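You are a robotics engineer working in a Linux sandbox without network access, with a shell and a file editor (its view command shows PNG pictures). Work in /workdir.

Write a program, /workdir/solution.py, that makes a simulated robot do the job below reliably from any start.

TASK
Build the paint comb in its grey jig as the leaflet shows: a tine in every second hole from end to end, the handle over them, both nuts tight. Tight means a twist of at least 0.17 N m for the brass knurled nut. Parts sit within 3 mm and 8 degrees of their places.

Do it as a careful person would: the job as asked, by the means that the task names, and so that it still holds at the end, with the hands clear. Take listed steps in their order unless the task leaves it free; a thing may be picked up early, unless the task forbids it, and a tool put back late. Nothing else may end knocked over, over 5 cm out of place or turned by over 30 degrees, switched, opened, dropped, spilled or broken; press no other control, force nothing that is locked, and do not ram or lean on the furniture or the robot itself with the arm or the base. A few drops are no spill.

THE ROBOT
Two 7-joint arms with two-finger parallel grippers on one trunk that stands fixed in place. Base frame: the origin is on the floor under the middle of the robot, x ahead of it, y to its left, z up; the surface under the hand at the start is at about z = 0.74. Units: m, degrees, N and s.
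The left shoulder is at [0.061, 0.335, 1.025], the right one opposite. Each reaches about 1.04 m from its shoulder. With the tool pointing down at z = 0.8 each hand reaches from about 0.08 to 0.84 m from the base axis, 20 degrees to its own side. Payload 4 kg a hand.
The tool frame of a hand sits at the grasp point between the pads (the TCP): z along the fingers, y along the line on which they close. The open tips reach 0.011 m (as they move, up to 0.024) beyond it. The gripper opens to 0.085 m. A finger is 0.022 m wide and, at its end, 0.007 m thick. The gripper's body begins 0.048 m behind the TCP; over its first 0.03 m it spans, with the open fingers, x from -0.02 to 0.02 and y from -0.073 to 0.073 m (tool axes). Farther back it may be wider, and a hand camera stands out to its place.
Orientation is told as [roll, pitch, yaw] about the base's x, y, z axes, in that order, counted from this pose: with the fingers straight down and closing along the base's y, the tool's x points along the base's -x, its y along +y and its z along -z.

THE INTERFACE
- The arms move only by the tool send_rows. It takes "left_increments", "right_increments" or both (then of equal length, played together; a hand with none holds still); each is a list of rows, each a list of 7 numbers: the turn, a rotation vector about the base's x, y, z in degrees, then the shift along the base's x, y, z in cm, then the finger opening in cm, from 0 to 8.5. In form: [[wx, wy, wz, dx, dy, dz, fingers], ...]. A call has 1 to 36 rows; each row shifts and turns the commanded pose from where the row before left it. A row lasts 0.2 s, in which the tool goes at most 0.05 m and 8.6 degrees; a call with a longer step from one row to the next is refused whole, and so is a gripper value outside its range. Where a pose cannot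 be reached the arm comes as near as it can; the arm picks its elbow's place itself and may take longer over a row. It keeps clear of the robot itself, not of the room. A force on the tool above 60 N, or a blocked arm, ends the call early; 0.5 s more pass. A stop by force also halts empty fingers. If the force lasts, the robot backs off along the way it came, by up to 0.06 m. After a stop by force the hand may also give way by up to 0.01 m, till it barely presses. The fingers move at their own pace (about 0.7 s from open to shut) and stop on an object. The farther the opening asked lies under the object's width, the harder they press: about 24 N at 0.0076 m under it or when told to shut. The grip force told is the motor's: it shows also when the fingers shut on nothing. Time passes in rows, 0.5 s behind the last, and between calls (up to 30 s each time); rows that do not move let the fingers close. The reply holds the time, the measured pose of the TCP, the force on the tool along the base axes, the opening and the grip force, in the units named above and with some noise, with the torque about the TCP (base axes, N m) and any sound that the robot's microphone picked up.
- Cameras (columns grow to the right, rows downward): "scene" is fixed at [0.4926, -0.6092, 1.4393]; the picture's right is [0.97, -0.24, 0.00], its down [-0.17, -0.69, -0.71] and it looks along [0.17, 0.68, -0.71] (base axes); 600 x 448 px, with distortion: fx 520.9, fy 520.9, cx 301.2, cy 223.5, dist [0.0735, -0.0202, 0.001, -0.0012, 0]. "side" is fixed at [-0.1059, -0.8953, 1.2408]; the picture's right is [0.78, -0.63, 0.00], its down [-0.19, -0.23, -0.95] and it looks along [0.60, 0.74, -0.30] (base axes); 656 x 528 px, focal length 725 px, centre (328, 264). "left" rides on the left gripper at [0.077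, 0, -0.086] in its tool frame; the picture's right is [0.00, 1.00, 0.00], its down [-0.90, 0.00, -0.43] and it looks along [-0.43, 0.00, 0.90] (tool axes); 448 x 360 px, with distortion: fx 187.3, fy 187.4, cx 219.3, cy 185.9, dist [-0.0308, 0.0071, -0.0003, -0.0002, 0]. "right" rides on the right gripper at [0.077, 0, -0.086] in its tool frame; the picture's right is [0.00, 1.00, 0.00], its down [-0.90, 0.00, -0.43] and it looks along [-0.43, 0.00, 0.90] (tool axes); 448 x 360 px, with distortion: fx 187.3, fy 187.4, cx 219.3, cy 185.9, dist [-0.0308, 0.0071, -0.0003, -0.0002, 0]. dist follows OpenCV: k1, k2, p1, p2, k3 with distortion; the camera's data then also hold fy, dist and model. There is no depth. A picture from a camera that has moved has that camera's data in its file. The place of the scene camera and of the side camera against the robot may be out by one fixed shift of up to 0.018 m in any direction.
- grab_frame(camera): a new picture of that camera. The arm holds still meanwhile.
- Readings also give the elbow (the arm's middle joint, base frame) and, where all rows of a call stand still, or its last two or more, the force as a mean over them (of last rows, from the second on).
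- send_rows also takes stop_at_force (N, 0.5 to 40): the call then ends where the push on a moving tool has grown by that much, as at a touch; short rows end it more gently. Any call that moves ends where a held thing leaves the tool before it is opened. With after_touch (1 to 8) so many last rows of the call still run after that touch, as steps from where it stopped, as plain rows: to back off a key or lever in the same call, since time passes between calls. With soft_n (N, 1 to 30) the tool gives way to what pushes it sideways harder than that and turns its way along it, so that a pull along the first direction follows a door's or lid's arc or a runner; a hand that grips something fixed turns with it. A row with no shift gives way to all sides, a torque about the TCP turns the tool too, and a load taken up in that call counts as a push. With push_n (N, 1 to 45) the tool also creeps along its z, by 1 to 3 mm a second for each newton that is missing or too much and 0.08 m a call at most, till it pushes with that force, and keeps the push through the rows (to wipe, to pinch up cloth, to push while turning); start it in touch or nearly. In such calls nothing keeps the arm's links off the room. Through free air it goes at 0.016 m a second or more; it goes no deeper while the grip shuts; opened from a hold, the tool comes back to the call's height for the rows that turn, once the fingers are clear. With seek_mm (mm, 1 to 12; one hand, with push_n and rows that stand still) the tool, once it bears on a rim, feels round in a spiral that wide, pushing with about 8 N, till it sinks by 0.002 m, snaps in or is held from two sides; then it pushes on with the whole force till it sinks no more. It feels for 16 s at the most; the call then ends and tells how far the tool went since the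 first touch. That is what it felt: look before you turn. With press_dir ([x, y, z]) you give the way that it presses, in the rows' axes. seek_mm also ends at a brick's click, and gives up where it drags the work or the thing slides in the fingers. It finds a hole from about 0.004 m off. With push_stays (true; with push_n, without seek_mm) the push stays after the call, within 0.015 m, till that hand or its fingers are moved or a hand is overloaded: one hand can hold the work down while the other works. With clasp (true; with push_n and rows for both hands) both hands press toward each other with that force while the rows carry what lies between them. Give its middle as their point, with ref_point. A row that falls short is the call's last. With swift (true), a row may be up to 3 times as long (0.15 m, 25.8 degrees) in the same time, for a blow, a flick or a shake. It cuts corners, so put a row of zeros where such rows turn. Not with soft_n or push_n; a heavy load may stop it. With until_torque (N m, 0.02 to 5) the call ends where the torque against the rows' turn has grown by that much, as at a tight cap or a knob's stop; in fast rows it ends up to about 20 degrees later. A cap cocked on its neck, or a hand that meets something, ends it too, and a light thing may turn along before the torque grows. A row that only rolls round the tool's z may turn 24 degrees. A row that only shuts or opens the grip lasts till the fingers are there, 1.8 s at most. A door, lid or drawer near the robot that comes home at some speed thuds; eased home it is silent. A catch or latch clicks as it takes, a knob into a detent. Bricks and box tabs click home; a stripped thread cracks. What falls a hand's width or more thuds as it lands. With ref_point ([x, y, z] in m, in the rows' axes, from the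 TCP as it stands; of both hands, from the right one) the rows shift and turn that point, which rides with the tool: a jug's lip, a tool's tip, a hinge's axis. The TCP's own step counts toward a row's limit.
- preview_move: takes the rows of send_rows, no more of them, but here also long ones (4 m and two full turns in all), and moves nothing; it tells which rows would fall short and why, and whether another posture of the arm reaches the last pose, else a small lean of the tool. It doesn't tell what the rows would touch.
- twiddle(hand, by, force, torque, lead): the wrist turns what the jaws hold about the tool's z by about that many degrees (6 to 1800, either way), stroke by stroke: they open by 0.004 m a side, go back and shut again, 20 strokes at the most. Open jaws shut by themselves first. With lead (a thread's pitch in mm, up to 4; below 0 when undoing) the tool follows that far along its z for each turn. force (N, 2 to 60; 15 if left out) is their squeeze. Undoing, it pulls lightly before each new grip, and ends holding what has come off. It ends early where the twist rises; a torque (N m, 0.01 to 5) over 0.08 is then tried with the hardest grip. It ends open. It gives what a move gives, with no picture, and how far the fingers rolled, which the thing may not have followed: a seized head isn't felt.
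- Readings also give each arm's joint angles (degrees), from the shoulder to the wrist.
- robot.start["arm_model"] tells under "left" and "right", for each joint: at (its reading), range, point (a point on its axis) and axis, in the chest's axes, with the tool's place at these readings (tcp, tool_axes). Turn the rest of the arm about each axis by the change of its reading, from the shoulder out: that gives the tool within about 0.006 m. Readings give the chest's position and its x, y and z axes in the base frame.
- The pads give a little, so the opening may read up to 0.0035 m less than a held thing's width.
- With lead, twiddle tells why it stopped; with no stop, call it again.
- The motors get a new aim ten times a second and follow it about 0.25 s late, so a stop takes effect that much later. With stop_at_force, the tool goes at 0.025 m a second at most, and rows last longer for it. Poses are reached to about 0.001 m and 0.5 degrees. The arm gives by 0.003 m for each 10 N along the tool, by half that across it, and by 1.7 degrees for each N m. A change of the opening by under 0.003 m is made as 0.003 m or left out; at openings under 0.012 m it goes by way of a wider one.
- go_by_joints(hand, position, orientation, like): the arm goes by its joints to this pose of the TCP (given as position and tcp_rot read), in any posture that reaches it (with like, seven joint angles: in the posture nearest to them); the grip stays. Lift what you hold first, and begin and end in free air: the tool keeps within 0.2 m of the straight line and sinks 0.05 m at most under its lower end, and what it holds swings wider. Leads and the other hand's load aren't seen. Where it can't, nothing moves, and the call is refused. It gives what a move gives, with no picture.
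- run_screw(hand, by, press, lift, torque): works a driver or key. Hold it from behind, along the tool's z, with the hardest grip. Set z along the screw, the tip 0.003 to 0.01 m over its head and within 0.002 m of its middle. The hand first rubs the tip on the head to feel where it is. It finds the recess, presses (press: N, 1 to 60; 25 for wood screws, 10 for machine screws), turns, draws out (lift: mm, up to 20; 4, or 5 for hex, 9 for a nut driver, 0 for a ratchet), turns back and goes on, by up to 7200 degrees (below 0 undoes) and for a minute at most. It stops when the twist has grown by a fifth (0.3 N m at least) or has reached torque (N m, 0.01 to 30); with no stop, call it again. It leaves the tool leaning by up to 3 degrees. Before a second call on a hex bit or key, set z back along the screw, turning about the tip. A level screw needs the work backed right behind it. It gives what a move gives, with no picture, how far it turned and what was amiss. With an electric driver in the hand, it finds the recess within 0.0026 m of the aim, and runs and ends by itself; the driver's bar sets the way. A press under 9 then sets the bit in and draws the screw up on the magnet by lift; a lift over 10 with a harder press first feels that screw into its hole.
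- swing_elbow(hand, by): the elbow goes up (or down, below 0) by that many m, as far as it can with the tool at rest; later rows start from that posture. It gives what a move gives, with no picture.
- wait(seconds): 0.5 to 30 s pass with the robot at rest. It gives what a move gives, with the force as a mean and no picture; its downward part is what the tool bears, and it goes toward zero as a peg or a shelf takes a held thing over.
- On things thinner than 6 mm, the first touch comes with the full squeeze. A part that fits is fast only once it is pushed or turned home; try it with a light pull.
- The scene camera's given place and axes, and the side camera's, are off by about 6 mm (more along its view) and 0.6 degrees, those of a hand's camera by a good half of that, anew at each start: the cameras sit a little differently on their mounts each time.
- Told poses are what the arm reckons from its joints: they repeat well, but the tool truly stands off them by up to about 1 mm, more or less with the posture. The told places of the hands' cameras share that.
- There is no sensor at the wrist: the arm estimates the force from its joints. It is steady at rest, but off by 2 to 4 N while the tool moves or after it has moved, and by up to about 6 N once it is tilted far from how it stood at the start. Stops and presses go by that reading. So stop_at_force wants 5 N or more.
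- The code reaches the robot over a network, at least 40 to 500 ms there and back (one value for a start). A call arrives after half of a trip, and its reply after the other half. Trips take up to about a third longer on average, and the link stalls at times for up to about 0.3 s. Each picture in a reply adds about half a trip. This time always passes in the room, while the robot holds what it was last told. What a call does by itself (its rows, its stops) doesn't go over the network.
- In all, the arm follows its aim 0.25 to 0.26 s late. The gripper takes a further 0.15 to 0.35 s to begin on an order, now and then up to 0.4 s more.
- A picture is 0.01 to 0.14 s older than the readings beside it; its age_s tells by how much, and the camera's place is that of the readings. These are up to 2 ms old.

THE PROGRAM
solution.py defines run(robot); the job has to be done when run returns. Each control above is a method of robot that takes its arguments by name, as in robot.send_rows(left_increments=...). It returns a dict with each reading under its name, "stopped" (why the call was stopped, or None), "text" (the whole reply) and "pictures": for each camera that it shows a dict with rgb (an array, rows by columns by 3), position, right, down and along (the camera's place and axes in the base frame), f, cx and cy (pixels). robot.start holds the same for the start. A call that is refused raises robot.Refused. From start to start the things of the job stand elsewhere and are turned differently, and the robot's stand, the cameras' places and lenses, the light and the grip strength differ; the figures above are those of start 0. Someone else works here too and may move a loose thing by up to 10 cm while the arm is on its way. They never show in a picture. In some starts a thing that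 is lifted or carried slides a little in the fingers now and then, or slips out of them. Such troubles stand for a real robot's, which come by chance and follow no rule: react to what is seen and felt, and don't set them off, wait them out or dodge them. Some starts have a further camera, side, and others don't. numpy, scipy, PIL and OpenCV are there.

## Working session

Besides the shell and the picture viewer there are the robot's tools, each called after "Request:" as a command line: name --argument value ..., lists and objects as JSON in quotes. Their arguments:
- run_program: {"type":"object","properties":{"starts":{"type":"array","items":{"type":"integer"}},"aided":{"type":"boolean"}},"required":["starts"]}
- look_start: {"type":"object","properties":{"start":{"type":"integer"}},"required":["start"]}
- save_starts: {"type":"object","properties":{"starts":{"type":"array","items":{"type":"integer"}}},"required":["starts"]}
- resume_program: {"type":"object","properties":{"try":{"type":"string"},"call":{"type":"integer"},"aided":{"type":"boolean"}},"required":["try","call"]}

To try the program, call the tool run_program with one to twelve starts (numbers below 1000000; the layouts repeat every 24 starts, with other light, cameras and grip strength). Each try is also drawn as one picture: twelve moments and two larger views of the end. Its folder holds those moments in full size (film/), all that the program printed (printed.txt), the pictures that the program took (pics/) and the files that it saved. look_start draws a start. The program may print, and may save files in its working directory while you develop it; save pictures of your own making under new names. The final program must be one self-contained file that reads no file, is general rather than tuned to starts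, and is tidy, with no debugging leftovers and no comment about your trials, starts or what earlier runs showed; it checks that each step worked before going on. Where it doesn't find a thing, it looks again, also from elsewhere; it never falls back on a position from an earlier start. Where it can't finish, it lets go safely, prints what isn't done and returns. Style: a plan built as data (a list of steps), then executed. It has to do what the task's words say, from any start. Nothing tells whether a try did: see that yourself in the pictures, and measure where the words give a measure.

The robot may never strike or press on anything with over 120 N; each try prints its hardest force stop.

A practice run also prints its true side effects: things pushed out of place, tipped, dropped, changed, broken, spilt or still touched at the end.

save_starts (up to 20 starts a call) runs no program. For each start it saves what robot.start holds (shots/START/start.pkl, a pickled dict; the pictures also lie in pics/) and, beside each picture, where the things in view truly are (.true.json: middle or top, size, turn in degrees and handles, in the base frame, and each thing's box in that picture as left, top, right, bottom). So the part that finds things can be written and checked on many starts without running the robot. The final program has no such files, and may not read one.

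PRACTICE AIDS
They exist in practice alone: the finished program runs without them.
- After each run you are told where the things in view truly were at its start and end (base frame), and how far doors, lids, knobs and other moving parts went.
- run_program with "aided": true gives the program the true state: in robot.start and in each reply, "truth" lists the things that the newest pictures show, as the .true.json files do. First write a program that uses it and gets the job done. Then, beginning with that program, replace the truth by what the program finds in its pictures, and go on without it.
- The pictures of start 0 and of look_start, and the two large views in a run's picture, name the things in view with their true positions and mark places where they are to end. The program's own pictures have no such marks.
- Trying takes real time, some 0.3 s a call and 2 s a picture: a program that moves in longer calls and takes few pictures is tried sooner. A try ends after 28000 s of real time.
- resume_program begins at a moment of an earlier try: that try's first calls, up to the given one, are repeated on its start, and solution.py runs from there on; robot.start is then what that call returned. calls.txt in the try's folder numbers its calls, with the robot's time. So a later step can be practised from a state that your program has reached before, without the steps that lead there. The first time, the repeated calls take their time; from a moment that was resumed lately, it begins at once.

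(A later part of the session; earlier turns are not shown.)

```bash
cd /workdir; cat src/e_job.py
```

```text
# ------------------------------------------------------------------ the job

JIG_SEAT = shift(z=-POCKET_FLOOR)
ASKEW = 0.0011                # a thing that is so much wider than its grip sits askew in the fingers
TIGHT = (0.21, 0.18)          # N m: the twist that a nut has to stand at first, and if the fingers keep sliding on it
STROKES = ((0, 280), (-8, 120), (-12, 120), (-16, 120), (-20, 120), (-25, 100), (-30, 80))   # a hand's lean and sweep
CALIBRATING = ((-125, 0, 0.90, 20), (-45, 0.07, 0.93, -20), (35, 0, 0.89, 0), (110, 0.05, 0.94, 0))
SURVEYING = tuple((twist, -0.075, 0.89, 0) for twist in (-135, -45, 45, 135))


def aligned(pose, like):
    """The same lie of a thing that looks alike from both ends, with the heading nearer to another pose's."""
    return pose if pose[:3, 0] @ like[:3, 0] >= 0 else pose @ frame(yaw=180)


def agrees(one, other, distance, turn):
    return apart(one, other) < distance and turn_between(one, other) < turn


def in_seat(model, pose, seat):
    off = inverse(seat) @ aligned(pose, seat)
    ends = np.zeros((1, 3)) if model.is_round else np.outer(STUD_PLACES, (1, 0, 0))
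    aside = 0.006 if model is NUT else 0.0035
    return np.all(abs(apply(off, ends) - ends) < (aside, aside, 0.0035)) and tilt(off) < 10


class Job:
    """Knows where the things are. The work is the bar's seat in the jig; all other seats are counted from it."""

    def __init__(self, robot):
        self.robot = robot
        self.hands = {side: Hand(robot, side) for side in ("left", "right")}
        self.hand = None          # the hand that is out over the table
        self.work = None
        self.fitted = []          # models and their seats
        self.knocked_out = []     # the same of parts that have to be fitted again
        self.loose = {model: [] for model in (BAR, HANDLE, RACK, TINE, NUT)}
        self.lost = {}            # for a model, a place that wants a close look
        self.boards = np.zeros((1, 3))   # points of the boards, which hinder a grip on what has fallen beside them
        self.failed = []          # poses of a hand at which a grip came to nothing, since the last part went in

    def use(self, hand):
        """Takes the other hand out of the way."""
        if hand is not self.hand:
            next(other for other in self.hands.values() if other is not hand).park()
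            self.hand = hand
        return hand

    def things(self, but=()):
        things = [(model, pose) for model, poses in self.loose.items() for pose in poses
                  if not any(pose is other for other in but)]
        if self.work is not None:
            things += [(model, self.work @ seat) for model, seat in [(JIG, JIG_SEAT)] + self.fitted]
        return things

    def points(self, but=()):
        return np.vstack([apply(pose, filling(model)) for model, pose in self.things(but)] + [self.boards])

    def skyline(self):
        """A height at which a load passes over everything."""
        return self.points()[:, 2].max() + 0.015

    def forget(self, model, thing):
        self.loose[model] = [pose for pose in self.loose[model] if pose is not thing]

    def note_fitted(self, model, seat):
        self.fitted.append((model, seat))
        self.failed.clear()

    def doubt(self, parts):
        """Has parts that were fitted looked for and, if they are out of their seats, fitted again."""
        self.fitted = [part for part in self.fitted if not any(part is other for other in parts)]
        self.knocked_out += parts
        self.lost[parts[0][0]] = self.work
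        raise Setback(f"a {parts[0][0].name} is no longer seen in its seat")

    def recover(self, trouble):
        for hand in self.hands.values():
            hand.resync()
        if isinstance(trouble, Slip):
            self.lost[trouble.model] = trouble.pose

    def prepare(self):
        """Puts right what would hinder the next step."""
        for hand in self.hands.values():
            if hand.is_wound_up:
                hand.park()
        while self.knocked_out:
            self.fit_part(*self.knocked_out[-1])
            self.knocked_out.pop()

    # Finding the loose things

    def calibrate(self, hand, model, things):
        """Finds how a camera sits on its hand, from four views of these things. Returns the views, if they agree."""
        middle = frame(np.mean([pose[:3, 3] for pose in things], axis=0))
        views = hand.circle(middle, CALIBRATING)
        things, sightings = find(views[0], model, middle, 0.2) or things, []
        marks = [(0, 0, model.plan[2])] if model.is_round else np.linspace(model.holes[0], model.holes[-1], 3)
        for view, (number, thing) in product(views, enumerate(things)):
            pose, score = refit(view, model, thing, 1.4 * model.freedom)
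            view.items.append((model, pose, "%.2f" % score)) #DBG
            if score > 0.45:
                sightings.append((view, number, view.project(apply(pose, marks))))
        if len({view for view, _, _ in sightings}) < len(views):
            trace("sightings", len(sightings)) #DBG
            return None
        mount, things, miss = adjust_mount(things, leeway(20, 20, 10, 0, 2, 5), marks, sightings)
        level = min(model.levels, key=lambda level: abs(level - things[0][2, 3]))
        if all(abs(thing[2, 3] - level) < 0.004 and tilt(thing) < 1 for thing in things):
            things = [frame((*thing[:2, 3], level), angles(thing)[0]) for thing in things]
            mount, _, miss = adjust_mount(things, leeway(20, 20, 0.5, 0, 0.2, 5), marks, sightings)
        trace("mount", hand.side, brief(mount), round(miss, 2), len(sightings), model.name, brief(things[0])) #DBG
        if miss > 0.7:
            return None
        hand.mount = mount
        for view in views:
            view.remount(mount)
        return views

    def take_stock(self, views, model, place):
        """Brings what is known of one kind of thing round a place up to date. Returns whether none is missing."""
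        before, wanted = self.loose[model], model.count - sum(other is model for other, _ in self.fitted)
        others = cKDTree(self.points(before))
        fits = []
        for pose, score in locate(views, model, place, 0.22, self.things(before)):
            if model is NUT and apart(pose, place) < 0.03 and pose[:3, 2] @ place[:3, 2] < 0:
                pose = pose @ OTHER_FACE    # its faces look alike, so it is taken to lie as it was let go
            if lowest(model.placed(pose)) < BOARD + 0.008 or others.query(apply(pose, filling(model)))[0].min() < 0.01:
                fits.append((pose, score - 0.08 * sum(apart(pose, missed) < 0.03 for missed in self.failed)))
        outer = [pose for pose in before if apart(pose, place) > 0.12]
        unmoved = [pose for pose in outer if any(apart(pose, other) < 0.01 for other, _ in fits)]
        fits = [(pose, score) for pose, score in fits if all(apart(pose, other) > 0.01 for other in unmoved)]
        unseen = [pose for pose in outer if not any(pose is other for other in unmoved)]
        self.loose[model] = (unmoved + distinct(model, fits) + unseen)[:wanted]
        complete = len(self.loose[model]) == wanted
        vague = [pose for pose, score in fits if score > (model.least_score if complete else 0.35)
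                 and apart(pose, place) > 0.07 and (score < 0.75 or tilt(pose) > 5)]
        if vague:
            self.lost[model] = min(vague, key=lambda pose: apart(pose, place))
        racked = [pose[:3, 3] for pose in self.loose[TINE] if abs(pose[2, 3] - TINE.levels[0]) < 0.004]
        if len(racked) == TINE.count:
            self.loose[RACK] = [frame((*np.mean(racked, 0)[:2], BOARD), bearing(longest_direction(racked)))]
        trace("stock", model.name, [brief(pose) for pose in self.loose[model]], "vague" * len(vague)) #DBG
        return complete

    def search(self, model):
        """Looks from four sides where a thing was lost, and then at other places till none is missing."""
        start = self.lost.get(model, self.work)
        places = sorted((frame((x, y, TABLE)) for x in (0.45, 0.69) for y in (-0.27, 0, 0.27, 0.54)),
                        key=lambda place: -apart(place, start))
        for _ in range(10):
            if model not in self.lost and not places:
                break
            place = self.lost[model] if model in self.lost else places.pop()
            hand = min(self.hands.values(),
                       key=lambda hand: apart(place, frame(hand.shoulder)) - 0.08 * (hand is self.hand))
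            views = self.use(hand).circle(place, SURVEYING)
            self.lost.pop(model, None)
            self.boards = np.unique(np.vstack([self.boards, board_points(views, place)]), axis=0)
            if self.take_stock(views, model, place) and model not in self.lost:
                break
        if not self.loose[model]:
            self.failed.clear()
            raise Setback(f"no {model.name} was found")

    # Finding the work

    def long_parts(self):
        """The jig and the topmost long part in it, with their seats."""
        return [(JIG, JIG_SEAT)] + [part for part in self.fitted if not part[0].is_round][-1:]

    def fit_work(self, view, guess, freedom, coming=()):
        """Fits the work as a whole and then by its top. Returns its pose, a score and whether the top was seen well."""
        solids = [solid for model, seat in (*self.fitted, *coming) for solid in model.placed(guess @ seat)]
        sights = []
        for model, seat in self.long_parts():
            top = model.placed(guess @ seat)[0][:, 2].max()
            above = [solid for solid in solids if not (model is HANDLE and np.ptp(solid, axis=0).max() > 0.05)]
            sights.append((view.without(above, top + 0.002), model.moved(seat)))
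        pose, score = fit(sights, guess, freedom)
        finer, agreement = fit(sights[-1:], pose, leeway(1, 1, 0, 0, 0, 0.5))
        view.items += [(model, finer @ seat, "%.2f/%.2f" % (score, agreement)) for model, seat in self.long_parts()] #DBG
        if score > 0.35: trace("work", brief(finer), round(score, 2), round(agreement, 2), brief(inverse(guess) @ finer)) #DBG
        return (finer, score, True) if agreement > 0.5 else (pose, score, False)

    def spot_work(self, view, around, radius, coming):
        """Looks for the work within a radius of a pose. Returns whether it was seen."""
        guesses = [] if self.work is None else [self.work]
        for model, seat in self.long_parts():
            for pose in candidates(view, model, TABLE + POCKET_FLOOR + seat[2, 3], around[:2, 3], radius):
                outwards = frame(yaw=bearing(pose[:3, 3] - self.hands["left"].shoulder))
                guess = aligned(pose, outwards if self.work is None else self.work) @ inverse(seat)
                guesses.append(self.fit_work(view, guess, JIG.freedom, coming)[0])
        fits = [self.fit_work(view, guess, JIG.freedom, coming) for guess in guesses if guess[0, 3] > NEAR_EDGE]
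        pose, score, _ = max(fits, key=lambda entry: entry[1], default=(None, 0, False))
        if score > JIG.least_score:
            self.work = pose
        return score > JIG.least_score

    def scan_for_work(self, coming):
        """Looks from above, and then from one place after another, till the work is seen."""
        hand = self.hand
        ways = [(hand, pose) for pose in hand.lookouts()]
        ways.insert(0, (hand, frame((hand.aim[0] - 0.05, hand.aim[1], 1.0), angles(ways[0][1])[0])))
        if not hand.load:
            ways += [(other, pose) for other in self.hands.values() if other is not hand for pose in other.lookouts()]
        for hand, pose in ways:
            self.use(hand).travel(pose, None if hand.load else 0.085)
            if self.spot_work(hand.examine(), hand.pose, 0.4, coming):
                return
        raise Setback("the jig was not found")

    def across_work(self, hand):
        """A pose from which the camera sees the work from end to end, also past a long load."""
        poses = [frame((*self.work[:2, 3], 0.95), angles(self.work)[0] + turn) @ shift(0.05) for turn in (-90, 90)]
        return min((pose for pose in poses if abs(hand.twist(pose)) < 150),
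                   key=lambda pose: abs(hand.twist(pose) - hand.twist(hand.pose))
                   + 3000 * np.linalg.norm(hand.shortfall(pose)))

    def find_work(self, coming=()):
        """Finds the work afresh, till a view across it shows it where it was last seen."""
        hand = self.hand
        for _ in range(4):
            before = self.work
            if before is not None:
                self.use(hand).travel(self.across_work(hand))
                if self.spot_work(hand.examine(), before, 0.13, coming):
                    if agrees(self.work, before, 0.03, 15):
                        return
                    continue
                if self.fitted and not self.fitted[-1][0].is_round:
                    self.doubt(self.fitted[-1:])
            self.scan_for_work(coming)
        raise Setback("the jig was not seen to stand still")

    def visit_work(self, hand, viewpoint, coming=()):
        """Brings the hand to a viewpoint, which depends on the work, and measures the work from there.

        Where the fingers hide too much of it, a view across it that shows it in the same place will do.
        """
        confirmed = False
        for _ in range(3):
            self.use(hand).travel(viewpoint(), over=self.skyline() if hand.load else 0.87)
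            view = hand.examine()
            pose, score, exact = self.fit_work(view, self.work, leeway(3, 3, 0, 0, 0, 1), coming)
            if hand.aim[4] > 25:            # from so low, the pocket's wall is taken for the end of the bar
                pose = pose @ shift(-(inverse(self.work) @ pose)[0, 3])
            if score > 0.4 and agrees(pose, self.work, 0.006 if exact else 0.009, 2.5):
                if exact and self.fitted:   # from so near, the bare jig shows only one of its ends
                    self.work = pose
                return view
            if confirmed:
                return view
            before = self.work
            self.find_work(coming)
            confirmed = agrees(self.work, before, 0.004, 2)
        raise Setback("the jig is not where it was seen")

    # Planning

    def manages(self, hand, pose):
        _, lean, roll = angles(pose)
        return -37 < lean < 15 and abs(roll) < 15 or self.use(hand).manages(pose)

    def ending(self, hand, model, held, width, seat, points, limit=np.inf):
        """The cost and the pose of the best way to let go of a load in a seat or, with no seat, on the table."""
        opening = round(width + PLAY, 3)
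        if seat is None:
            goals, rise = restings(model, held, opening, self.work, points), 0.03
        else:
            goals, rise = seatings(model, self.work @ seat, held), FITTINGS[model].entry + 0.01
        goals = [(cost + stance(hand, pose @ inverse(held), opening, rise, points), pose)
                 for cost, pose in goals if cost < limit]
< truncated lines 275-381 >
...load up; one that lies under the bar is first drawn out from there."""
        load = apply(inverse(self.work) @ hand.pose @ hand.held, filling(hand.load))
        if self.fitted and load[:, 2].max() < 0.005 and np.all(abs(load[:, :2]) < (0.11, 0.02), axis=1).any():
            side = np.sign((inverse(self.work) @ hand.pose @ shift(z=0.05))[1, 3])
            hand.rise(0.008)
            hand.feel(hand.nearest(shift(*(0.075 * side * self.work[:3, 1])) @ hand.aimed), 0.005, force=10)
        upright = tilt(hand.pose @ hand.held) < 20 and hand.load is TINE
        hand.rise(SHAFT + 0.008 if upright else 0.035, 0.012)

    def put_down(self, hand):
        """Lays the load on a free part of the table in front of the robot."""
        model = hand.load
        rest = self.ending(hand, model, hand.held, hand.width, None, self.points())[1]
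        if rest is None:
            rest = hand.pose @ hand.held
            rest = raised(rest, TABLE - lowest(model.placed(rest)))
        else:
            hand.travel(raised(rest @ inverse(hand.held), 0.025), over=self.skyline())
        trace("rest", brief(rest), brief(rest @ inverse(hand.held))) #DBG
        hand.feel(raised(rest @ inverse(hand.held), -0.001), 0.003)
        self.lost[model] = hand.pose @ hand.held @ shift(*model.middle)
        hand.rise(0.001)
        hand.release()
        if abs(hand.aim[5]) > 35:           # drawn back on the level, the upper finger tips the thing the right way
            hand.feel(shift(*0.03 * hand.pose[:2, 2]) @ hand.aimed, 0.004)
        hand.back_off(0.05)

    def sight_stud(self, view, seat):
        """Sets the work right by the stud that a nut is to go on."""
        guess = raised(self.work @ seat, -THREAD_LENGTH)
        stud, score = refit(view, STUD, guess, STUD.freedom)
        trace("stud", brief(stud), round(score, 2), brief(inverse(guess) @ stud)) #DBG
        view.items.append((STUD, stud, "%.2f" % score)) #DBG
        if score > STUD.least_score:
            self.work = shift(*(stud - guess)[:3, 3]) @ self.work

    def count_tines(self, hand):
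        """Looks past the handle in the fingers whether all tines are still in their holes."""
        def is_missing(model, seat):
            head = view.project(apply(self.work @ seat, model.solids[0]))
            shown = view.shows(head)
            return model is TINE and shown.mean() > 0.4 and view.sample(view.tints["green"], head)[shown].max() < 0.3

        hand.travel(shift(*0.05 * hand.aimed[:2, 0]) @ hand.aimed, over=self.skyline())
        view = hand.examine()
        trace("count", [(round(float(view.shows(h).mean()), 2), round(float(view.sample(view.tints["green"], h).max()), 2)) for h in [view.project(apply(self.work @ s, m.solids[0])) for m, s in self.fitted[1:]]]) #DBG
        missing = [part for part in self.fitted if is_missing(*part)]
        if missing:
            self.doubt(missing)

    def insert(self, hand, seat):
        """Lowers the load into its seat, trying one spot after another, and lets go of it there."""
        def goal(spot=np.eye(4)):
            return self.work @ ending @ spot @ inverse(hand.held)

        def viewpoint():
            nonlocal ending
            pose = self.ending(hand, model, hand.held, hand.width, seat, self.points())[1]
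            if pose is None:
                self.put_down(hand)
                raise Setback(f"the {model.name} has to be gripped anew")
            ending = inverse(self.work) @ pose
            if model.is_round:
                return raised(goal(shift(0.022 if model is NUT else 0)), fitting.entry + 0.014)
            return min((raised(goal(shift(y=aside)), fitting.entry + 0.03) for aside in (-0.04, 0.04)),
                       key=lambda pose: apart(pose, frame(hand.shoulder)))

        model, fitting, ending = hand.load, FITTINGS[hand.load], None
        for attempt, spot in enumerate(fitting.spots):
            if attempt % (len(fitting.spots) // 3 if model.is_round else 3) == 0:
                view = self.visit_work(hand, viewpoint)
                if model is NUT:
                    self.sight_stud(view, seat)
                if model is HANDLE:
                    self.count_tines(hand)
                if not model.is_round:
                    hand.move(raised(goal(spot), fitting.entry + 0.008))
                    hand.examine()
            hand.move(raised(goal(spot), fitting.entry + (0.007 if attempt == 0 else 0.004)))
            trace("aim", model.name, attempt, "off", brief(inverse(self.work @ ending) @ hand.pose @ hand.held)) #DBG
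            left = self.sink(hand, goal(spot), fitting)
            trace("sunk", model.name, round(left * 1000, 1)) #DBG
            if left < -0.0038:
                break
            if left < fitting.slack:
                hand.resync()
                hand.rise(0.001)
                hand.release()
                hand.rise(0.03)
                return
            if model is TINE and abs(left - fitting.entry) < 0.008:
                hand.held = inverse(hand.pose) @ raised(hand.pose @ hand.held, fitting.entry - left)
            hand.rise(max(fitting.entry - left, 0) + 0.004, 0.005)
        hand.rise(fitting.entry + 0.01, 0.005)
        self.put_down(hand)
        self.find_work()
        raise Setback(f"the {model.name} did not go into its seat")

    @staticmethod
    def sink(hand, goal, fitting):
        """Lowers the load as far as it goes. Returns the height by which the hand stays above its goal."""
        def left():
            return hand.pose[2, 3] - goal[2, 3]

        if hand.feel(raised(goal, max(fitting.entry - 0.005, 0)), 0.0015) > 0.002:
            return left()
        if fitting.entry > 0.02:
            hand.feel(goal if fitting.fall else raised(goal, 0.004), 0.004, force=8)
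        if not fitting.fall:
            hand.feel(raised(goal, -0.008), force=8)
        return left()

    def sits(self, hand, model, seat):
        """Whether pictures show a part in its seat."""
        def viewpoint():
            if model.is_round:
                return frame((*(self.work @ seat)[:2, 3], 0.90), *hand.aim[3:5])
            return self.across_work(hand)

        views = [self.visit_work(hand, viewpoint, [(model, seat)])]
        goal, freedom = self.work @ seat, leeway(3, 3, 0)
        if model is not TINE:
            views += hand.circle(goal, SURVEYING[1::2])
            freedom = leeway(3, 3, 4) if model.is_round else leeway(4, 3, 4, 0, 1.5, 1)
        studs = BAR.placed(self.work)[1:] if model is HANDLE else []
        pose, score = fit([(view.without(studs), model) for view in views], goal, freedom)
        trace("sits", model.name, brief(inverse(goal) @ pose), round(score, 2)) #DBG
        for view in views: view.items.append((model, pose, "%.2f" % score)) #DBG
        return score > model.least_score and in_seat(model, pose, goal)

    # The steps

    def look_over(self, side, models):
        """Checks a camera on the first of these kinds of thing that serves, and notes where they all are."""
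        hand = self.use(self.hands[side])
        for lookout in hand.lookouts():
            hand.travel(lookout, 0.085)
            view = hand.look()
            for gauge in models:
                things = find(view, gauge, lookout, 0.3)
                views = things and self.calibrate(hand, gauge, things)
                if views:
                    for model in models:
                        if not self.take_stock(views, model, frame(np.mean([pose[:3, 3] for pose in things], axis=0))):
                            for pose in find(view, model, lookout, 0.45):
                                if all(apart(pose, other) > 0.03 for other in self.loose[model]):
                                    self.lost.setdefault(model, pose)
                    return
        raise Setback("nothing was seen to stand still")

    def fit_part(self, model, seat):
        load = self.hand.load
        if load not in (None, model):
            self.put_down(self.hand)
            self.search(load)
        if not self.hand.load:
            trusted = model in self.lost or not self.loose[model]
            if trusted:
                self.search(model)
            thing = min(self.loose[model], key=lambda pose: apart(pose, self.work @ seat))
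            if in_seat(model, thing, self.work @ seat):
                self.forget(model, thing)
                self.note_fitted(model, seat)
                return
            if model is NUT and in_seat(model, thing, raised(self.work @ seat, -THREAD_LENGTH)):
                thing[:] = thing @ OTHER_FACE   # it slid down the stud, as its thread takes from one face only
            lies_true = not model.is_round or tilt(thing) < 1 or model is TINE and on_clear_table(thing)
            direct = self.plan(model, thing, seat) if lies_true else None
            hold = direct or self.plan(model, thing, None)
            if hold is None:
                self.drag(model, thing)
            self.pick(model, thing, hold, trusted)
            if not direct or hold.hand.width > hold.grip.width + ASKEW:
                self.put_down(hold.hand)
                raise Setback(f"the {model.name} was laid down for a better grip")
        self.insert(self.hand, seat)
        self.lost[model] = self.work @ seat
        if not self.sits(self.hand, model, seat):
            raise Setback(f"the {model.name} is not seen in its seat")
        del self.lost[model]
        self.note_fitted(model, seat)

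    def tighten(self, seat):
        """Runs a nut down its stud, stroke by stroke, till it stands a twist."""
        def on_nut(yaw):
            return frame(axis + grip.centre, yaw) @ grasp(grip, lean)

        def arc(first, last, drop):
            count = int(np.ceil(abs(last - first) / (8 if lean else 20)))
            return sum((hand.rows_to(raised(on_nut(first + (last - first) * k / count), -drop * k / count))
                        for k in range(1, count + 1)), [])

        def viewpoint():
            nonlocal axis, middle
            axis = (self.work @ seat)[:3, 3]
            middle = hand.free_yaw(axis)
            return raised(on_nut(middle + sweep / 2), 0.05)

        if self.fitted[-1][0] is not NUT or apart(self.fitted[-1][1], seat) > 0.01:
            self.fit_part(NUT, raised(seat, THREAD_LENGTH))
        grip, axis, middle = NUT.grips[0], (self.work @ seat)[:3, 3], 0
        hands = sorted(self.hands.values(), key=lambda hand: hand is not self.hand)
        for (lean, sweep), hand in product(STROKES, hands):
            if all(hand.reaches(on_nut(hand.free_yaw(axis) + k * sweep / 2)) for k in (-1, 0, 1)):
                break
        else:
            raise Setback("the nut is out of reach")
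        trace("screw", hand.side, lean, sweep) #DBG
        hand.opening = grip.width + PLAY
        self.visit_work(hand, viewpoint)
        viewpoint()
        if hand.feel(on_nut(middle + sweep / 2), 0.004) > 0.003:
            hand.rise(0.05)
            raise Setback("the fingers did not come down round the nut")
        needed, turned = 360 * THREAD_LENGTH / THREAD_PITCH, 0
        while turned < needed + 1500:
            height = THREAD_LENGTH * max(1 - turned / needed, 0)
            seen, score = refit(hand.look(), NUT, frame(axis + (0, 0, height)), leeway(3, 3, 0))
            trace("nut", turned, brief(inverse(frame(axis)) @ seen), round(score, 2)) #DBG
            if score > 0.4:
                axis = axis + 0.6 * np.r_[seen[:2, 3] - axis[:2], 0]
            hand.move(on_nut(middle + sweep / 2))
            if not hand.shut_on(grip):
                hand.opening = grip.width + PLAY
                hand.run(hand.still())
                hand.rise(0.05)
                if self.fitted[-1][1] is not seat:
                    self.lost[NUT] = self.work @ self.fitted.pop()[1]
                raise Setback("the fingers did not shut on the nut")
            self.fitted[-1] = NUT, seat
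            rows = arc(middle + sweep / 2, middle - sweep / 2, 0.001)
            turned += sweep
            hand.opening = grip.width + 0.009
            checking = turned > needed + 100
            hand.run(rows + hand.still() + arc(middle - sweep / 2, middle + (15 if checking else sweep / 2), 0))
            if checking:
                torque = float(np.interp(turned - needed, (400, 1000), TIGHT))
                hand.reading = self.robot.twiddle(hand=hand.side, by=30, force=30, torque=torque, lead=1)
                trace_call(hand, 0, {}) #DBG
                hand.resync()
                if "twist" in (hand.reading["stopped"] or ""):
                    break
                hand.run(hand.rows_to(on_nut(hand.aim[3])) + arc(hand.aim[3], middle + sweep / 2, 0))
        else:
            hand.rise(0.05)
            raise Setback("the nut does not get tight")
        hand.rise(0.03)
        if not self.sits(hand, NUT, seat):
            raise Setback("the nut is tight, but not down on the handle")

    def withdraw(self):
        for hand in self.hands.values():
            if hand.load:
                self.put_down(hand)
            hand.park()


def nut_seat(place, height=0.0):
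    return shift(place, 0, BAR_HEIGHT + PLATE_HEIGHT + height)


PLAN = [
    ("look over the tines and nuts", Job.look_over, "right", (TINE, NUT)),
    ("look over the bar and handle", Job.look_over, "left", (BAR, HANDLE)),
    ("find the jig", Job.find_work),
    ("lay the bar in the jig", Job.fit_part, BAR, shift()),
    *[(f"put a tine into hole {hole}", Job.fit_part, TINE, shift(*BAR.holes[hole - 1])) for hole in (1, 3, 5, 7, 9)],
    ("set the handle over the tines", Job.fit_part, HANDLE, shift(z=BAR_HEIGHT)),
    ("set the first nut on its stud", Job.fit_part, NUT, nut_seat(STUD_PLACES[0], THREAD_LENGTH)),
    ("tighten the first nut", Job.tighten, nut_seat(STUD_PLACES[0])),
    ("set the second nut on its stud", Job.fit_part, NUT, nut_seat(STUD_PLACES[1], THREAD_LENGTH)),
    ("tighten the second nut", Job.tighten, nut_seat(STUD_PLACES[1])),
]
ATTEMPTS = 20


def perform(job, name, action, *arguments):
    """Does one step, with further attempts after a setback. Returns whether it is done."""
    for _ in range(ATTEMPTS):
        try:
            job.prepare()
            action(job, *arguments)
            return True
        except (Setback, job.robot.Refused, ValueError, cv2.error) as trouble:   # the last two: a fit that broke down
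            print(f"{name}: {trouble}")
            trace("SETBACK", name, trouble, "" if isinstance(trouble, Setback) else traceback.format_exc()) #DBG
            job.recover(trouble)
    return False


def run(robot):
    job = Job(robot)
    for number, step in enumerate(PLAN):
        if not checkpoint(job, number, step[0]): continue #DBG
        if not perform(job, *step):
            print("Not done:", "; ".join(name for name, *_ in PLAN[number:]))
            break
    else:
        print("The comb is built.")
    perform(job, "take the hands away", Job.withdraw)
```

```bash
cd /workdir; sed -n 270,385p src/e_job.py
```

```text
            goals, rise = restings(model, held, opening, self.work, points), 0.03
        else:
            goals, rise = seatings(model, self.work @ seat, held), FITTINGS[model].entry + 0.01
        goals = [(cost + stance(hand, pose @ inverse(held), opening, rise, points), pose)
                 for cost, pose in goals if cost < limit]
        return next(((cost, pose) for cost, pose in sorted(goals, key=lambda goal: goal[0])
                     if cost < limit and self.manages(hand, pose @ inverse(held))), (np.inf, None))

    def plan(self, model, thing, seat):
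        """The best hold on a thing with which it can be brought to a seat or, with no seat, to the table."""
        options = [hold for hand in self.hands.values() for hold in holds(hand, model, thing)]
        for hold in options:
            failures = sum(agrees(hold.pose, pose, 0.03, 30) for pose in self.failed)
            hold.cost += 4 * (hold.hand is not self.hand) + (30 * failures if failures < 3 else np.inf)
        there, floor = self.points([thing]), min(lowest(model.placed(thing)), BOARD + 0.003)
        here = np.vstack([there, apply(thing, filling(model))])
        best, least, limit, endings = None, np.inf, np.inf, {}
        for hold in sorted(options, key=lambda hold: hold.cost):
            if hold.cost >= limit:
                break
            held = in_hand(model, thing, hold.pose)
            key = hold.hand, tuple(held.round(3).ravel())
            if endings.get(key) == np.inf or underside(hold.pose, hold.opening) < floor + 0.001:
                continue
            cost = hold.cost + stance(hold.hand, hold.pose, hold.opening, FITTINGS[model].entry + 0.02, here)
            if cost < limit:
                if key not in endings:
                    endings[key], _ = self.ending(hold.hand, model, held, hold.grip.width, seat, there,
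                                                  least - hold.cost)
                if cost + endings[key] < least and self.manages(hold.hand, hold.pose):
                    best, least = hold, cost + endings[key]
                    limit = min(limit, cost + 10 if seat is None and endings[key] < UNTURNED else least)
        trace("plan", model.name, brief(thing), "relay" * (seat is None), round(least, 1), best and (best.hand.side, brief(best.pose), best.grip.centre)) #DBG
        return best

    def plan_drag(self, model, thing):
        """A hand, its pose on a thing and a shift that brings it to where it can be gripped, or else nearer."""
        def passes(hand, pose, way):
            path = (shift(*share * way) @ pose for share in (0.25, 0.5, 0.75, 1))
            return all(stance(hand, step, 0.0, 0.02, points) < np.inf for step in path) and self.manages(hand, pose)

        points = self.points()
        options = touches(self.hands.values(), model, thing, points)
        drags = []
        for way in escapes(model, thing, self.work, points)[:16]:
            touch = next((touch for touch in options if passes(*touch, way)), None)
            if touch and self.plan(model, shift(*way) @ thing, None):
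                return *touch, way
            drags.append(touch and way[0] < -0.02 and (*touch, way))
        if any(drags[:8]):
            return next(drag for drag in drags if drag)
        raise Setback(f"no hand can get at the {model.name}")

    # Handling

    def drag(self, model, thing):
        """Presses the shut fingertips on a thing that cannot be gripped and draws it towards the open."""
        self.forget(model, thing)
        self.lost[model] = thing
        hand, pose, way = self.plan_drag(model, thing)
        trace("drag", model.name, brief(thing), hand.side, brief(pose), np.round(way * 1000)) #DBG
        self.use(hand).travel(raised(pose, 0.005) @ shift(z=0.06), 0.0)
        hand.feel(raised(pose, 0.005), 0.004)
        if 0.001 < hand.feel(raised(pose, -0.008)) < 0.012:
            hand.resync()
            hand.rise(-0.002)
            hand.send(hand.rows_to(shift(*way) @ hand.aimed, 0.004), stop_at_force=15)
            self.lost[model] = shift(*way / 2) @ thing
        hand.rise(0.006)
        hand.back_off(0.05)
        raise Setback(f"the {model.name} had to be drawn into the open")

    def pick(self, model, thing, hold, trusted):
        """Comes down on a thing, grips and lifts it. One that is not trusted to lie there must be seen first."""
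        def sighted(reach, turn):
            view = hand.look().without(others, above=apply(thing, model.middle)[2] + 0.015)
            freedom = leeway(reach, reach, 0) if model.is_round else leeway(reach, reach, reach / 4, 0, 0, turn)
            seen, score = recheck(view, model, pose @ held, freedom)
            trace("sighted", model.name, brief(seen), round(score, 2), "off", brief(inverse(pose) @ seen @ inverse(held))) #DBG
            view.items.append((model, seen, "%.2f" % score)) #DBG
            return seen @ inverse(held) if score > 0.45 and agrees(seen, pose @ held, 0.002 * reach, 3 * turn) else None

        hand, pose, held = self.use(hold.hand), hold.pose, in_hand(model, thing, hold.pose)
        self.forget(model, thing)
        self.lost[model] = thing
        others = [solid for other, place in self.things() for solid in other.placed(place)]
        hand.travel(pose @ shift(z=max(0.045, 0.87 - pose[2, 3])), hold.opening)
        seen = sighted(4, 1.5)
        if seen is None and not trusted:
            raise Setback(f"the {model.name} is not where it was seen")
        pose = pose if seen is None else seen
        self.failed.append(pose)            # till the fingers have shut on the thing
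        hand.move(hand.nearest(pose @ shift(z=0.035)))
        hand.feel(pose, 0.004)
        seen = sighted(2, 0.7)
        pose = pose if seen is None else seen
        off = abs((inverse(hand.pose) @ pose)[:3, 3])
        there = np.all(off < (0.007, 0.004, 0.006))
        if there and np.any(off[:2] > (0.0015, 0.001)):
            hand.move(pose)
        if not (there and hand.shut_on(hold.grip)):
            hand.opening = hold.opening
            hand.run(hand.still())
            hand.back_off(0.05)
            raise Setback(f"the fingers did not shut on the {model.name}")
        del self.lost[model], self.failed[-1]
        off = inverse(hand.pose) @ pose
        hand.load, hand.held = model, frame(off[:3, 3] * (1, 0, 1), lean=angles(off)[1]) @ held
        self.lift(hand)

    def lift(self, hand):
        """Takes the load up; one that lies under the bar is first drawn out from there."""
        load = apply(inverse(self.work) @ hand.pose @ hand.held, filling(hand.load))
        if self.fitted and load[:, 2].max() < 0.005 and np.all(abs(load[:, :2]) < (0.11, 0.02), axis=1).any():
            side = np.sign((inverse(self.work) @ hand.pose @ shift(z=0.05))[1, 3])
            hand.rise(0.008)
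```

```bash
cd /workdir; cat src/c_hand.py src/d_plan.py
```

```text
# ------------------------------------------------------------------ moving

class Setback(Exception):
    """Something went wrong that another attempt may put right."""


class Slip(Setback):
    def __init__(self, model, pose):
        super().__init__(f"the {model.name} slipped out of the fingers")
        self.model, self.pose = model, pose


class Hand:
    """One arm. Its aim is the commanded x, y, z, yaw, lean and roll, with the yaw not wrapped."""

    REACH = 0.718             # from the shoulder to the wrist
    WRIST = 0.3095            # from the wrist to the TCP
    POSTURE = [0, 30, 0, 90, 0, 70, 0]
    GRID = np.array([0.001, 0.001, 0.001, 0.5, 0.5, 0.5])

    def __init__(self, robot, side):
        self.robot, self.side, self.reading = robot, side, robot.start
        self.outwards = 1 if side == "left" else -1
        self.shoulder = np.array([0.061, 0.335 * self.outwards, 1.025])
        roll_axis = robot.start["arm_model"][side]["axis"][-1][2]
        self.winding = -np.sign(roll_axis * self.read("joint angles")[-1])
        self.opening = 0.085
        self.mount = np.eye(4)
        self.load = self.held = None          # the model in the fingers, and its pose in the hand's frame
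        self.width = 0.0                      # at which the fingers last stopped
        self.asked = []                       # steep poses, and whether the arm can take them up
        self.aim = np.zeros(6)
        self.resync()

    def read(self, name):
        return self.reading[f"{self.side}_{name}"]

    @property
    def pose(self):
        roll, pitch, yaw = self.read("tcp_rot")
        return frame(self.read("position"), yaw, -pitch, roll)

    @property
    def aimed(self):
        return frame(self.aim[:3], *self.aim[3:])

    @property
    def is_wound_up(self):
        """Whether the shoulder or the wrist has swung through to its other side, where the joints soon run out."""
        joints = self.read("joint angles")
        return min(joints[1], joints[5]) < 0 or max(abs(joints[0]), abs(joints[4])) > 95

    def look(self):
        picture = self.robot.grab_frame(camera=self.side)["pictures"][self.side]
        return View(picture, self.pose, self.read("grip_width"), self.mount)

    def examine(self):
        """Measures whether the load has slid in the fingers. Returns the view, with the load left out."""
        view = self.look()
        if self.load:
            before = self.pose @ self.held
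            freedom = leeway(0, 0.5, 4) if self.load.is_round else leeway(5, 0.7, 3, 0, 4, 0.7)
            pose, score = recheck(view, self.load, before, freedom)
            trace("held", self.load.name, brief(inverse(before) @ pose), round(score, 2), "abs", brief(inverse(self.pose) @ pose)) #DBG
            view.items.append((self.load, pose, "%.2f" % score)) #DBG
            seen = inverse(self.pose) @ pose
            if score > 0.35 and (pose[2, 3] < before[2, 3] - 0.002 or not self.load.is_round):
                self.held = seen
            elif score > 0.7:
                self.held = shift(y=(seen - self.held)[1, 3]) @ self.held
            view.hide(self.load.placed(self.pose @ self.held))
        return view

    # What the arm can do

    def free_yaw(self, position):
        """The yaw at which the wrist has as much room to roll one way as the other."""
        return bearing(position[:2] - self.shoulder[:2]) + 180 * self.winding

    def twist(self, pose):
        return wrap(bearing(pose[:2, 0]) - self.free_yaw(pose[:3, 3]) + 10 * self.winding) - 10 * self.winding

    def shortfall(self, pose, spare=0.0):
        """The level shift that would bring a pose within reach, with so much to spare."""
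        arm = pose[:3, 3] + self.WRIST * pose[:3, 2] - self.shoulder
        level = hypot(*arm[:2])
        excess = max(level + spare - max(self.REACH ** 2 - arm[2] ** 2, 0) ** 0.5, 0)
        return arm * (1, 1, 0) * -excess / level

    def is_cramped(self, pose):
        """Whether the wrist is too near the trunk or a shoulder, at a pose or as the hand backs off from it."""
        wrists = apply(pose, [(0, 0, self.WRIST), (0, 0, self.WRIST + 0.1)])
        own, other = (np.linalg.norm(wrists - self.shoulder * (1, side, 1), axis=1).min() for side in (1, -1))
        return wrists[:, 0].min() < 0.15 or own < 0.26 or other < 0.20

    def reaches(self, pose):
        return not self.shortfall(pose).any() and abs(self.twist(pose)) < 152 and not self.is_cramped(pose)

    def nearest(self, pose):
        return shift(*self.shortfall(pose)) @ pose

    def manages(self, pose):
        """Asks the robot whether the arm can go from here to a pose, unless it has asked about one much like it."""
        for other, answer in self.asked:
            if apart(pose, other) < 0.03 and turn_between(pose, other) < (3 if answer else 12):
                return answer
        way = [self.nearest(frame(point[:3], *point[3:])) for point in np.linspace(self.aim, self.aim_for(pose), 17)]
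        rows = [self.row(before, after) for before, after in zip(way, way[1:])]
        text = self.robot.preview_move(**{f"{self.side}_increments": rows})["text"]
        trace("preview", self.side, brief(pose), text[:230]) #DBG
        self.asked.append((pose, "fall short" not in text))
        return self.asked[-1][1]

    # Rows and calls

    def resync(self, slack=0.0):
        """Takes over those parts of the measured pose that are off by more than slack steps of the grid.

        Returns the largest of these errors.
        """
        error = np.r_[self.pose[:3, 3], angles(self.pose)] - self.aim
        error[3] = wrap(error[3])
        if abs(error[3]) > 20:              # a turn was cut short, perhaps by more than half a round
            error[3] = self.aim_for(self.pose)[3] - self.aim[3]
        steps = np.round(error / self.GRID) * (abs(error / self.GRID) > slack)
        self.aim = self.aim + steps * self.GRID
        return abs(steps).max()

    def aim_for(self, pose):
        aim = np.r_[pose[:3, 3], self.free_yaw(pose[:3, 3]) + self.twist(pose), angles(pose)[1:]]
        return np.round(aim / self.GRID) * self.GRID

    def row(self, before, after, share=1.0):
        turn = Rotation.from_matrix(after[:3, :3] @ before[:3, :3].T).as_rotvec(degrees=True)
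        return (share * np.r_[turn, 100 * (after - before)[:3, 3]]).tolist() + [100 * float(self.opening)]

    def rows_to(self, pose, pace=0.04, keep_in_reach=False):
        goal = self.aim_for(pose)
        change = goal - self.aim
        distance = np.linalg.norm(change[:3])
        only_rolls = distance < 0.003 and not goal[4:].any() and not self.aim[4:].any()
        most_turn = 20 if only_rolls else 8.4
        count = int(np.ceil(max(distance / pace, np.linalg.norm(change[3:]) / most_turn) - 1e-6))
        way = [frame(point[:3], *point[3:]) for point in np.linspace(self.aim, goal, count + 1)]
        if keep_in_reach:
            way[1:-1] = [self.nearest(point) for point in way[1:-1]]
        rows = []
        for before, after in zip(way, way[1:]):
            parts = 1 + int(max(turn_between(before, after) / (most_turn + 0.1),
                                np.linalg.norm((after - before)[:3, 3]) / 0.049))
            rows += [self.row(before, after, 1 / parts)] * parts
        self.aim = goal
        return rows

    def still(self, count=1):
        return [[0.0] * 6 + [100 * float(self.opening)]] * count

    def send(self, rows, **options):
        """Plays rows. Returns whether they were stopped."""
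        for first in range(0, len(rows), 36):
            self.reading = self.robot.send_rows(**{f"{self.side}_increments": rows[first:first + 36]}, **options)
            trace_call(self, len(rows[first:first + 36]), options) #DBG
            stopped = self.reading["stopped"]
            if stopped:
                self.resync()
            empty = self.read("grip_width") < (self.width + self.opening) / 2 or "left the" in (stopped or "")
            if self.load and empty:
                model, self.load = self.load, None
                raise Slip(model, self.pose @ self.held)
            if stopped:
                return True
        return False

    def run(self, rows):
        if self.send(rows):
            raise Setback(f"the {self.side} arm was stopped: {self.reading['stopped']}")

    # Motions

    def move(self, pose, pace=0.04):
        """A straight move through free air that comes to rest on the pose."""
        for _ in range(3):
            self.run(self.rows_to(pose, pace) + self.still(2))
            error = self.resync(np.array([0.75, 0.75, 1.5, 1.5, 1.3, 1.3]))
            if not error:
                return
        if error > 3:
            raise Setback(f"the {self.side} arm fell short")

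    def hang(self, pose):
        """How far the gripper and its load reach under the TCP."""
        solids = self.load.placed(pose @ self.held) if self.load else []
        return pose[2, 3] - min([underside(pose, self.opening)] + [lowest([solid]) for solid in solids])

    def travel(self, pose, opening=None, over=0.90):
        """Goes to a pose, or as near as it reaches, with the gripper and its load passing over a height."""
        way = [self.aimed, pose, pose]
        if apart(self.aimed, pose) > 0.02 or turn_between(self.aimed, pose) > 20:
            if not self.load and underside(self.aimed, self.opening) < TABLE + POCKET_FLOOR:
                self.back_off(0.06)         # the fingers may be under something
            cruise = over + max(self.hang(self.aimed), self.hang(pose))
            way[:2] = [raised(end, max(cruise - end[2, 3], 0)) for end in (self.aimed, pose)]
        rows = []
        for point in way:
            rows += self.rows_to(self.nearest(point), keep_in_reach=True)
            self.opening = self.opening if opening is None else opening
        self.run(rows + self.still(2))
        self.resync(2.0)

    def feel(self, pose, pace=0.002, force=6):
        """Moves down to a pose unless something is in the way. Returns the height left."""
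        for _ in range(4):
            before = self.pose[2, 3]
            stopped = self.send(self.rows_to(pose, pace), stop_at_force=force)
            if not stopped or before - self.pose[2, 3] < 0.001:
                break
        return self.pose[2, 3] - pose[2, 3]

    def rise(self, height, pace=0.015):
        self.run(self.rows_to(raised(self.aimed, height), pace))

    def back_off(self, distance):
        self.run(self.rows_to(self.nearest(self.aimed @ shift(z=distance)), 0.015))

    def shut_on(self, grip):
        """Shuts the fingers. Returns whether they stopped at the grip's width."""
        self.opening = max(grip.width - 0.010, 0.0)
        self.run(self.still())
        self.width = self.read("grip_width")
        return -0.003 < self.width - grip.width < 0.005

    def release(self, play=0.008):
        self.load = None
        self.opening = min(self.width + play, 0.085)
        self.run(self.still())

    def lookouts(self):
        """Poses from which the camera overlooks the table."""
        for x, y in ((0.59, 0.36), (0.56, 0.10), (0.56, 0.62), (0.42, 0.25)) if self.side == "left" else \
                ((0.58, -0.15), (0.54, 0.08), (0.58, -0.36), (0.42, -0.10)):
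            position = np.array([x, y, 1.05])
            yield frame(position, self.free_yaw(position) - 155 * self.winding)

    def circle(self, around, stations):
        """Views of a place. A station is the wrist's twist, how far the TCP is ahead, its height and its lean."""
        if self.twist(self.aimed) * self.winding > 0:
            stations = stations[::-1]
        views = []
        for twist, ahead, height, lean in stations:
            place = frame((*around[:2, 3], height), self.free_yaw(around[:3, 3]) + twist * self.winding)
            self.travel(place @ frame((ahead, 0, 0), lean=lean), 0.085, 0.87)
            views.append(self.look())
        return views

    def park(self):
        """Takes the hand away from the table, and the arm back into its usual posture."""
        position = np.array([0.41, 0.48 * self.outwards, 1.02])
        pose = frame(position, self.free_yaw(position) + np.clip(self.twist(self.pose), -120, 120))
        if apart(self.pose, pose) > 0.01:
            self.travel(pose)
        if apart(self.pose, pose) > 0.05:   # the arm is caught near the trunk, so it first moves away from that
            self.travel(shift(0.15, 0.05 * self.outwards, 0.02) @ self.aimed)
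            self.travel(pose)
        if self.is_wound_up or apart(self.pose, pose) > 0.05:
            with suppress(self.robot.Refused):
                self.reading = self.robot.go_by_joints(hand=self.side, position=position.tolist(), like=self.POSTURE,
                                                       orientation=[0, 0, float(angles(pose)[0])])
                trace("unwound", self.side, self.read("joint angles"), self.reading["text"][:200]) #DBG
                self.aim = self.aim_for(pose)
                self.asked.clear()
        if apart(self.pose, pose) > 0.05:
            raise Setback(f"the {self.side} arm did not get out of the way")


# ------------------------------------------------------------------ choosing grips

PLAY = 0.014                  # how much wider than a thing the fingers come down on it
STEEPEST = 71                 # tilt of a hand
UNTURNED = 200                # the cost of laying a thing down as it hangs
FINGERTIPS = Grip((0, 0, 0), 1, 0.0, 0.0001)


def probes(step_x, step_y, count):
    """Offsets on a grid, the nearest first; those along x count as nearer."""
    grid = sorted(product(range(-5, 6), range(-3, 4)), key=lambda k: k[0] ** 2 + 3 * k[1] ** 2)
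    return [shift(i * step_x, j * step_y) for i, j in grid[:count]]


@dataclass(frozen=True)
class Fitting:
    """How a part goes into its seat."""
    entry: float              # how far it is lowered past the rim
    fall: float               # how far it falls from there when it is let go
    slack: float              # by how much the lowering may stop short
    spots: list               # where it is tried, counted from the seat


FITTINGS = {BAR: Fitting(POCKET_DEPTH, 0, 0.0035, probes(0.002, 0.0013, 15)),
            TINE: Fitting(SHAFT - 0.012, 0.012, 0.024, probes(0.0014, 0.0013, 33)),
            HANDLE: Fitting(STUD_HEIGHT, 0, 0.005, probes(0.002, 0.0013, 15)),
            NUT: Fitting(0.0035, 0.0025, 0.002, probes(0.0015, 0.0015, 24))}


@dataclass
class Hold:
    """A way to take a thing."""
    cost: float
    hand: Hand
    grip: Grip
    opening: float
    pose: np.ndarray          # of the hand


def steepness(pose):
    return tilt(pose) / 2 + (tilt(pose) / 15) ** 2


def holds(hand, model, thing):
    """The ways to take a thing as it lies. A round one may be taken askew; it then turns in the fingers."""
    for grip in model.grips:
        across = model.is_round and grip.axis == 1
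        if across:
            lines = [frame(yaw=bearing(thing[:2, 2]) + turn)[:3, 1] for turn in range(0, 360, 15)]
        elif model.is_round:
            lines = [frame(yaw=bearing(thing[:2, 2]) + turn)[:3, 1] for turn in (90, 270) if abs(thing[2, 2]) < 0.4]
        else:
            lines = [sign * thing[:3, grip.axis] for sign in (1, -1)]
        for line in lines:
            skew = abs(line @ thing[:3, 2]) * across
            if skew < 0.8 and abs(line[2]) < 0.75:
                base = frame(apply(thing, grip.centre), bearing(line) - 90, 0, degrees(asin(line[2])))
                cost = grip.cost + (30 + 100 * skew) * (skew > 0.1)
                for lean in range(-70, 66, 5):
                    pose = base @ grasp(grip, lean)
                    for play in (PLAY, PLAY / 2, PLAY * 2)[:3 if skew > 0.1 else 2]:
                        yield Hold(cost + steepness(pose) + max(lean, 0) / 2 + 500 * abs(play - PLAY), hand, grip,
                                   round(grip.width + play, 3), pose)


def in_hand(model, thing, hand_pose):
    """A thing's pose in a hand's frame; a round thing is counted as spun till its y or x is along the hand's y or z."""
    held = inverse(hand_pose) @ thing
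    spin = bearing(held[1, :2]) - 90 if abs(held[1, 2]) < 0.1 else bearing(held[2, :2])
    return held @ frame(yaw=spin) if model.is_round else held


def stance(hand, pose, opening, rise, points):
    """The cost of having a hand at a pose, and rising from there, among these points of things."""
    if tilt(pose) > STEEPEST or not (hand.reaches(pose) and hand.reaches(raised(pose, rise))):
        return np.inf
    room = 1000 * clearance(pose, opening, points)
    strain = 1000 * np.linalg.norm(hand.shortfall(raised(pose, rise), spare=0.008))
    return (hand.twist(pose) / 50) ** 2 + 0.25 * (10 - room) ** 2 + 0.3 * strain ** 2 if room > 1 else np.inf


def seatings(model, seat, held):
    """The poses, with their costs, in which a thing that is held so can be let go in its seat."""
    if abs(held[1, 2]) > 0.1:
        return []
    turns = range(0, 360, 15 if model.is_round else 180)
    poses = [raised(seat, FITTINGS[model].fall) @ frame(yaw=turn) for turn in turns]
    return [(steepness(pose @ inverse(held)), pose) for pose in poses if tilt(pose @ inverse(held)) < 52]


def restings(model, held, opening, work, points):
    """The poses, with their costs, in which a thing that is held so can be let go on the table near the robot.

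    A tine is laid across the robot's front. Other things are stood upright, or tipped so that they fall upright;
    one that is upside down is first turned onto its side.
    """
    if model is TINE:
        attitudes = [(0, frame(lean=sign * LYING_TILT)) for sign in (1, -1)]
    elif model is NUT:
        attitudes = [(abs(tip), frame(lean=tip)) for tip in (*range(-30, 31, 5), -95, 95)]
    else:
        attitudes = [(abs(tip), frame(roll=tip)) for tip in (*range(-40, 41, 5), -125, 125)]
    choices = []
    for cost, attitude in attitudes + [(UNTURNED, shift(*-held[:3, 3]) @ held)]:
        hand_pose = attitude @ inverse(held)
        bottom = lowest(model.placed(attitude))
        drop = max(bottom - underside(hand_pose, opening), 0)
        if tilt(hand_pose) < STEEPEST:
            middle = apply(attitude, filling(model).mean(0))
            cost += 3000 * drop + steepness(hand_pose) / 2
            choices.append((cost, shift(*-middle[:2], drop - bottom) @ attitude))
    plan, goals = cKDTree(points[points[:, 2] > BOARD, :2]), []
    for (cost, pose), yaw in product(sorted(choices, key=lambda choice: choice[0])[:2],
                                     range(90, 450, 180 if model is TINE else 45)):
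        pose = frame(yaw=yaw) @ pose
        footprint = apply(pose, filling(model))[:, :2]
        for aside in (0, -0.07, 0.07, -0.14, 0.14):
            spot = np.array([max(0.40, NEAR_EDGE - footprint[:, 0].min()), work[1, 3] + aside])
            room = 1000 * plan.query(footprint + spot, distance_upper_bound=0.06)[0].min()
            if room > 10:
                goals.append((cost + 50 * abs(aside) + 0.01 * max(60 - room, 0) ** 2, shift(*spot, TABLE) @ pose))
    return goals


def escapes(model, thing, work, points):
    """Level shifts that take a thing away from the others, the least crowded way first."""
    body = apply(thing, filling(model))
    others = cKDTree(points[points[:, 2] > body[:, 2].min() + 0.002])

    def crowding(way):
        distances = others.query(body + np.linspace(0.2, 1, 5)[:, None, None] * way, distance_upper_bound=0.05)[0]
        return np.exp(-distances / 0.008).mean(1).max() + 0.1 * np.exp(-distances[-1] / 0.02).mean()

    ways = [length * frame(yaw=yaw)[:3, 0] for length in (0.04, 0.07) for yaw in range(0, 360, 20)]
    least, most = NEAR_EDGE - body[:, 0].min(), max(work[0, 3] + BEHIND_JIG - body[:, 0].max(), 0)
    return sorted((way for way in ways if least < way[0] < most), key=crowding)


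def touches(hands, model, thing, points):
    """Hands and the poses, the best first, in which their shut fingertips rest on the top of a thing."""
    body = apply(thing, filling(model))
    top = body[body[:, 2] > body[:, 2].max() - 0.0025]
    inner = top[np.argsort(np.linalg.norm(top - body.mean(0), axis=1))[:max(len(top) // 4, 5)]]
    spot = np.r_[inner.mean(0)[:2], body[:, 2].max()]
    poses = [frame(spot, yaw) @ grasp(FINGERTIPS, lean) for yaw in range(0, 360, 15) for lean in range(-70, 31, 10)]
    options = [(steepness(pose) + stance(hand, pose, 0.0, 0.02, points), hand, pose)
               for hand, pose in product(hands, poses)]
    return [(hand, pose) for cost, hand, pose in sorted(options, key=lambda option: option[0]) if cost < np.inf]
```

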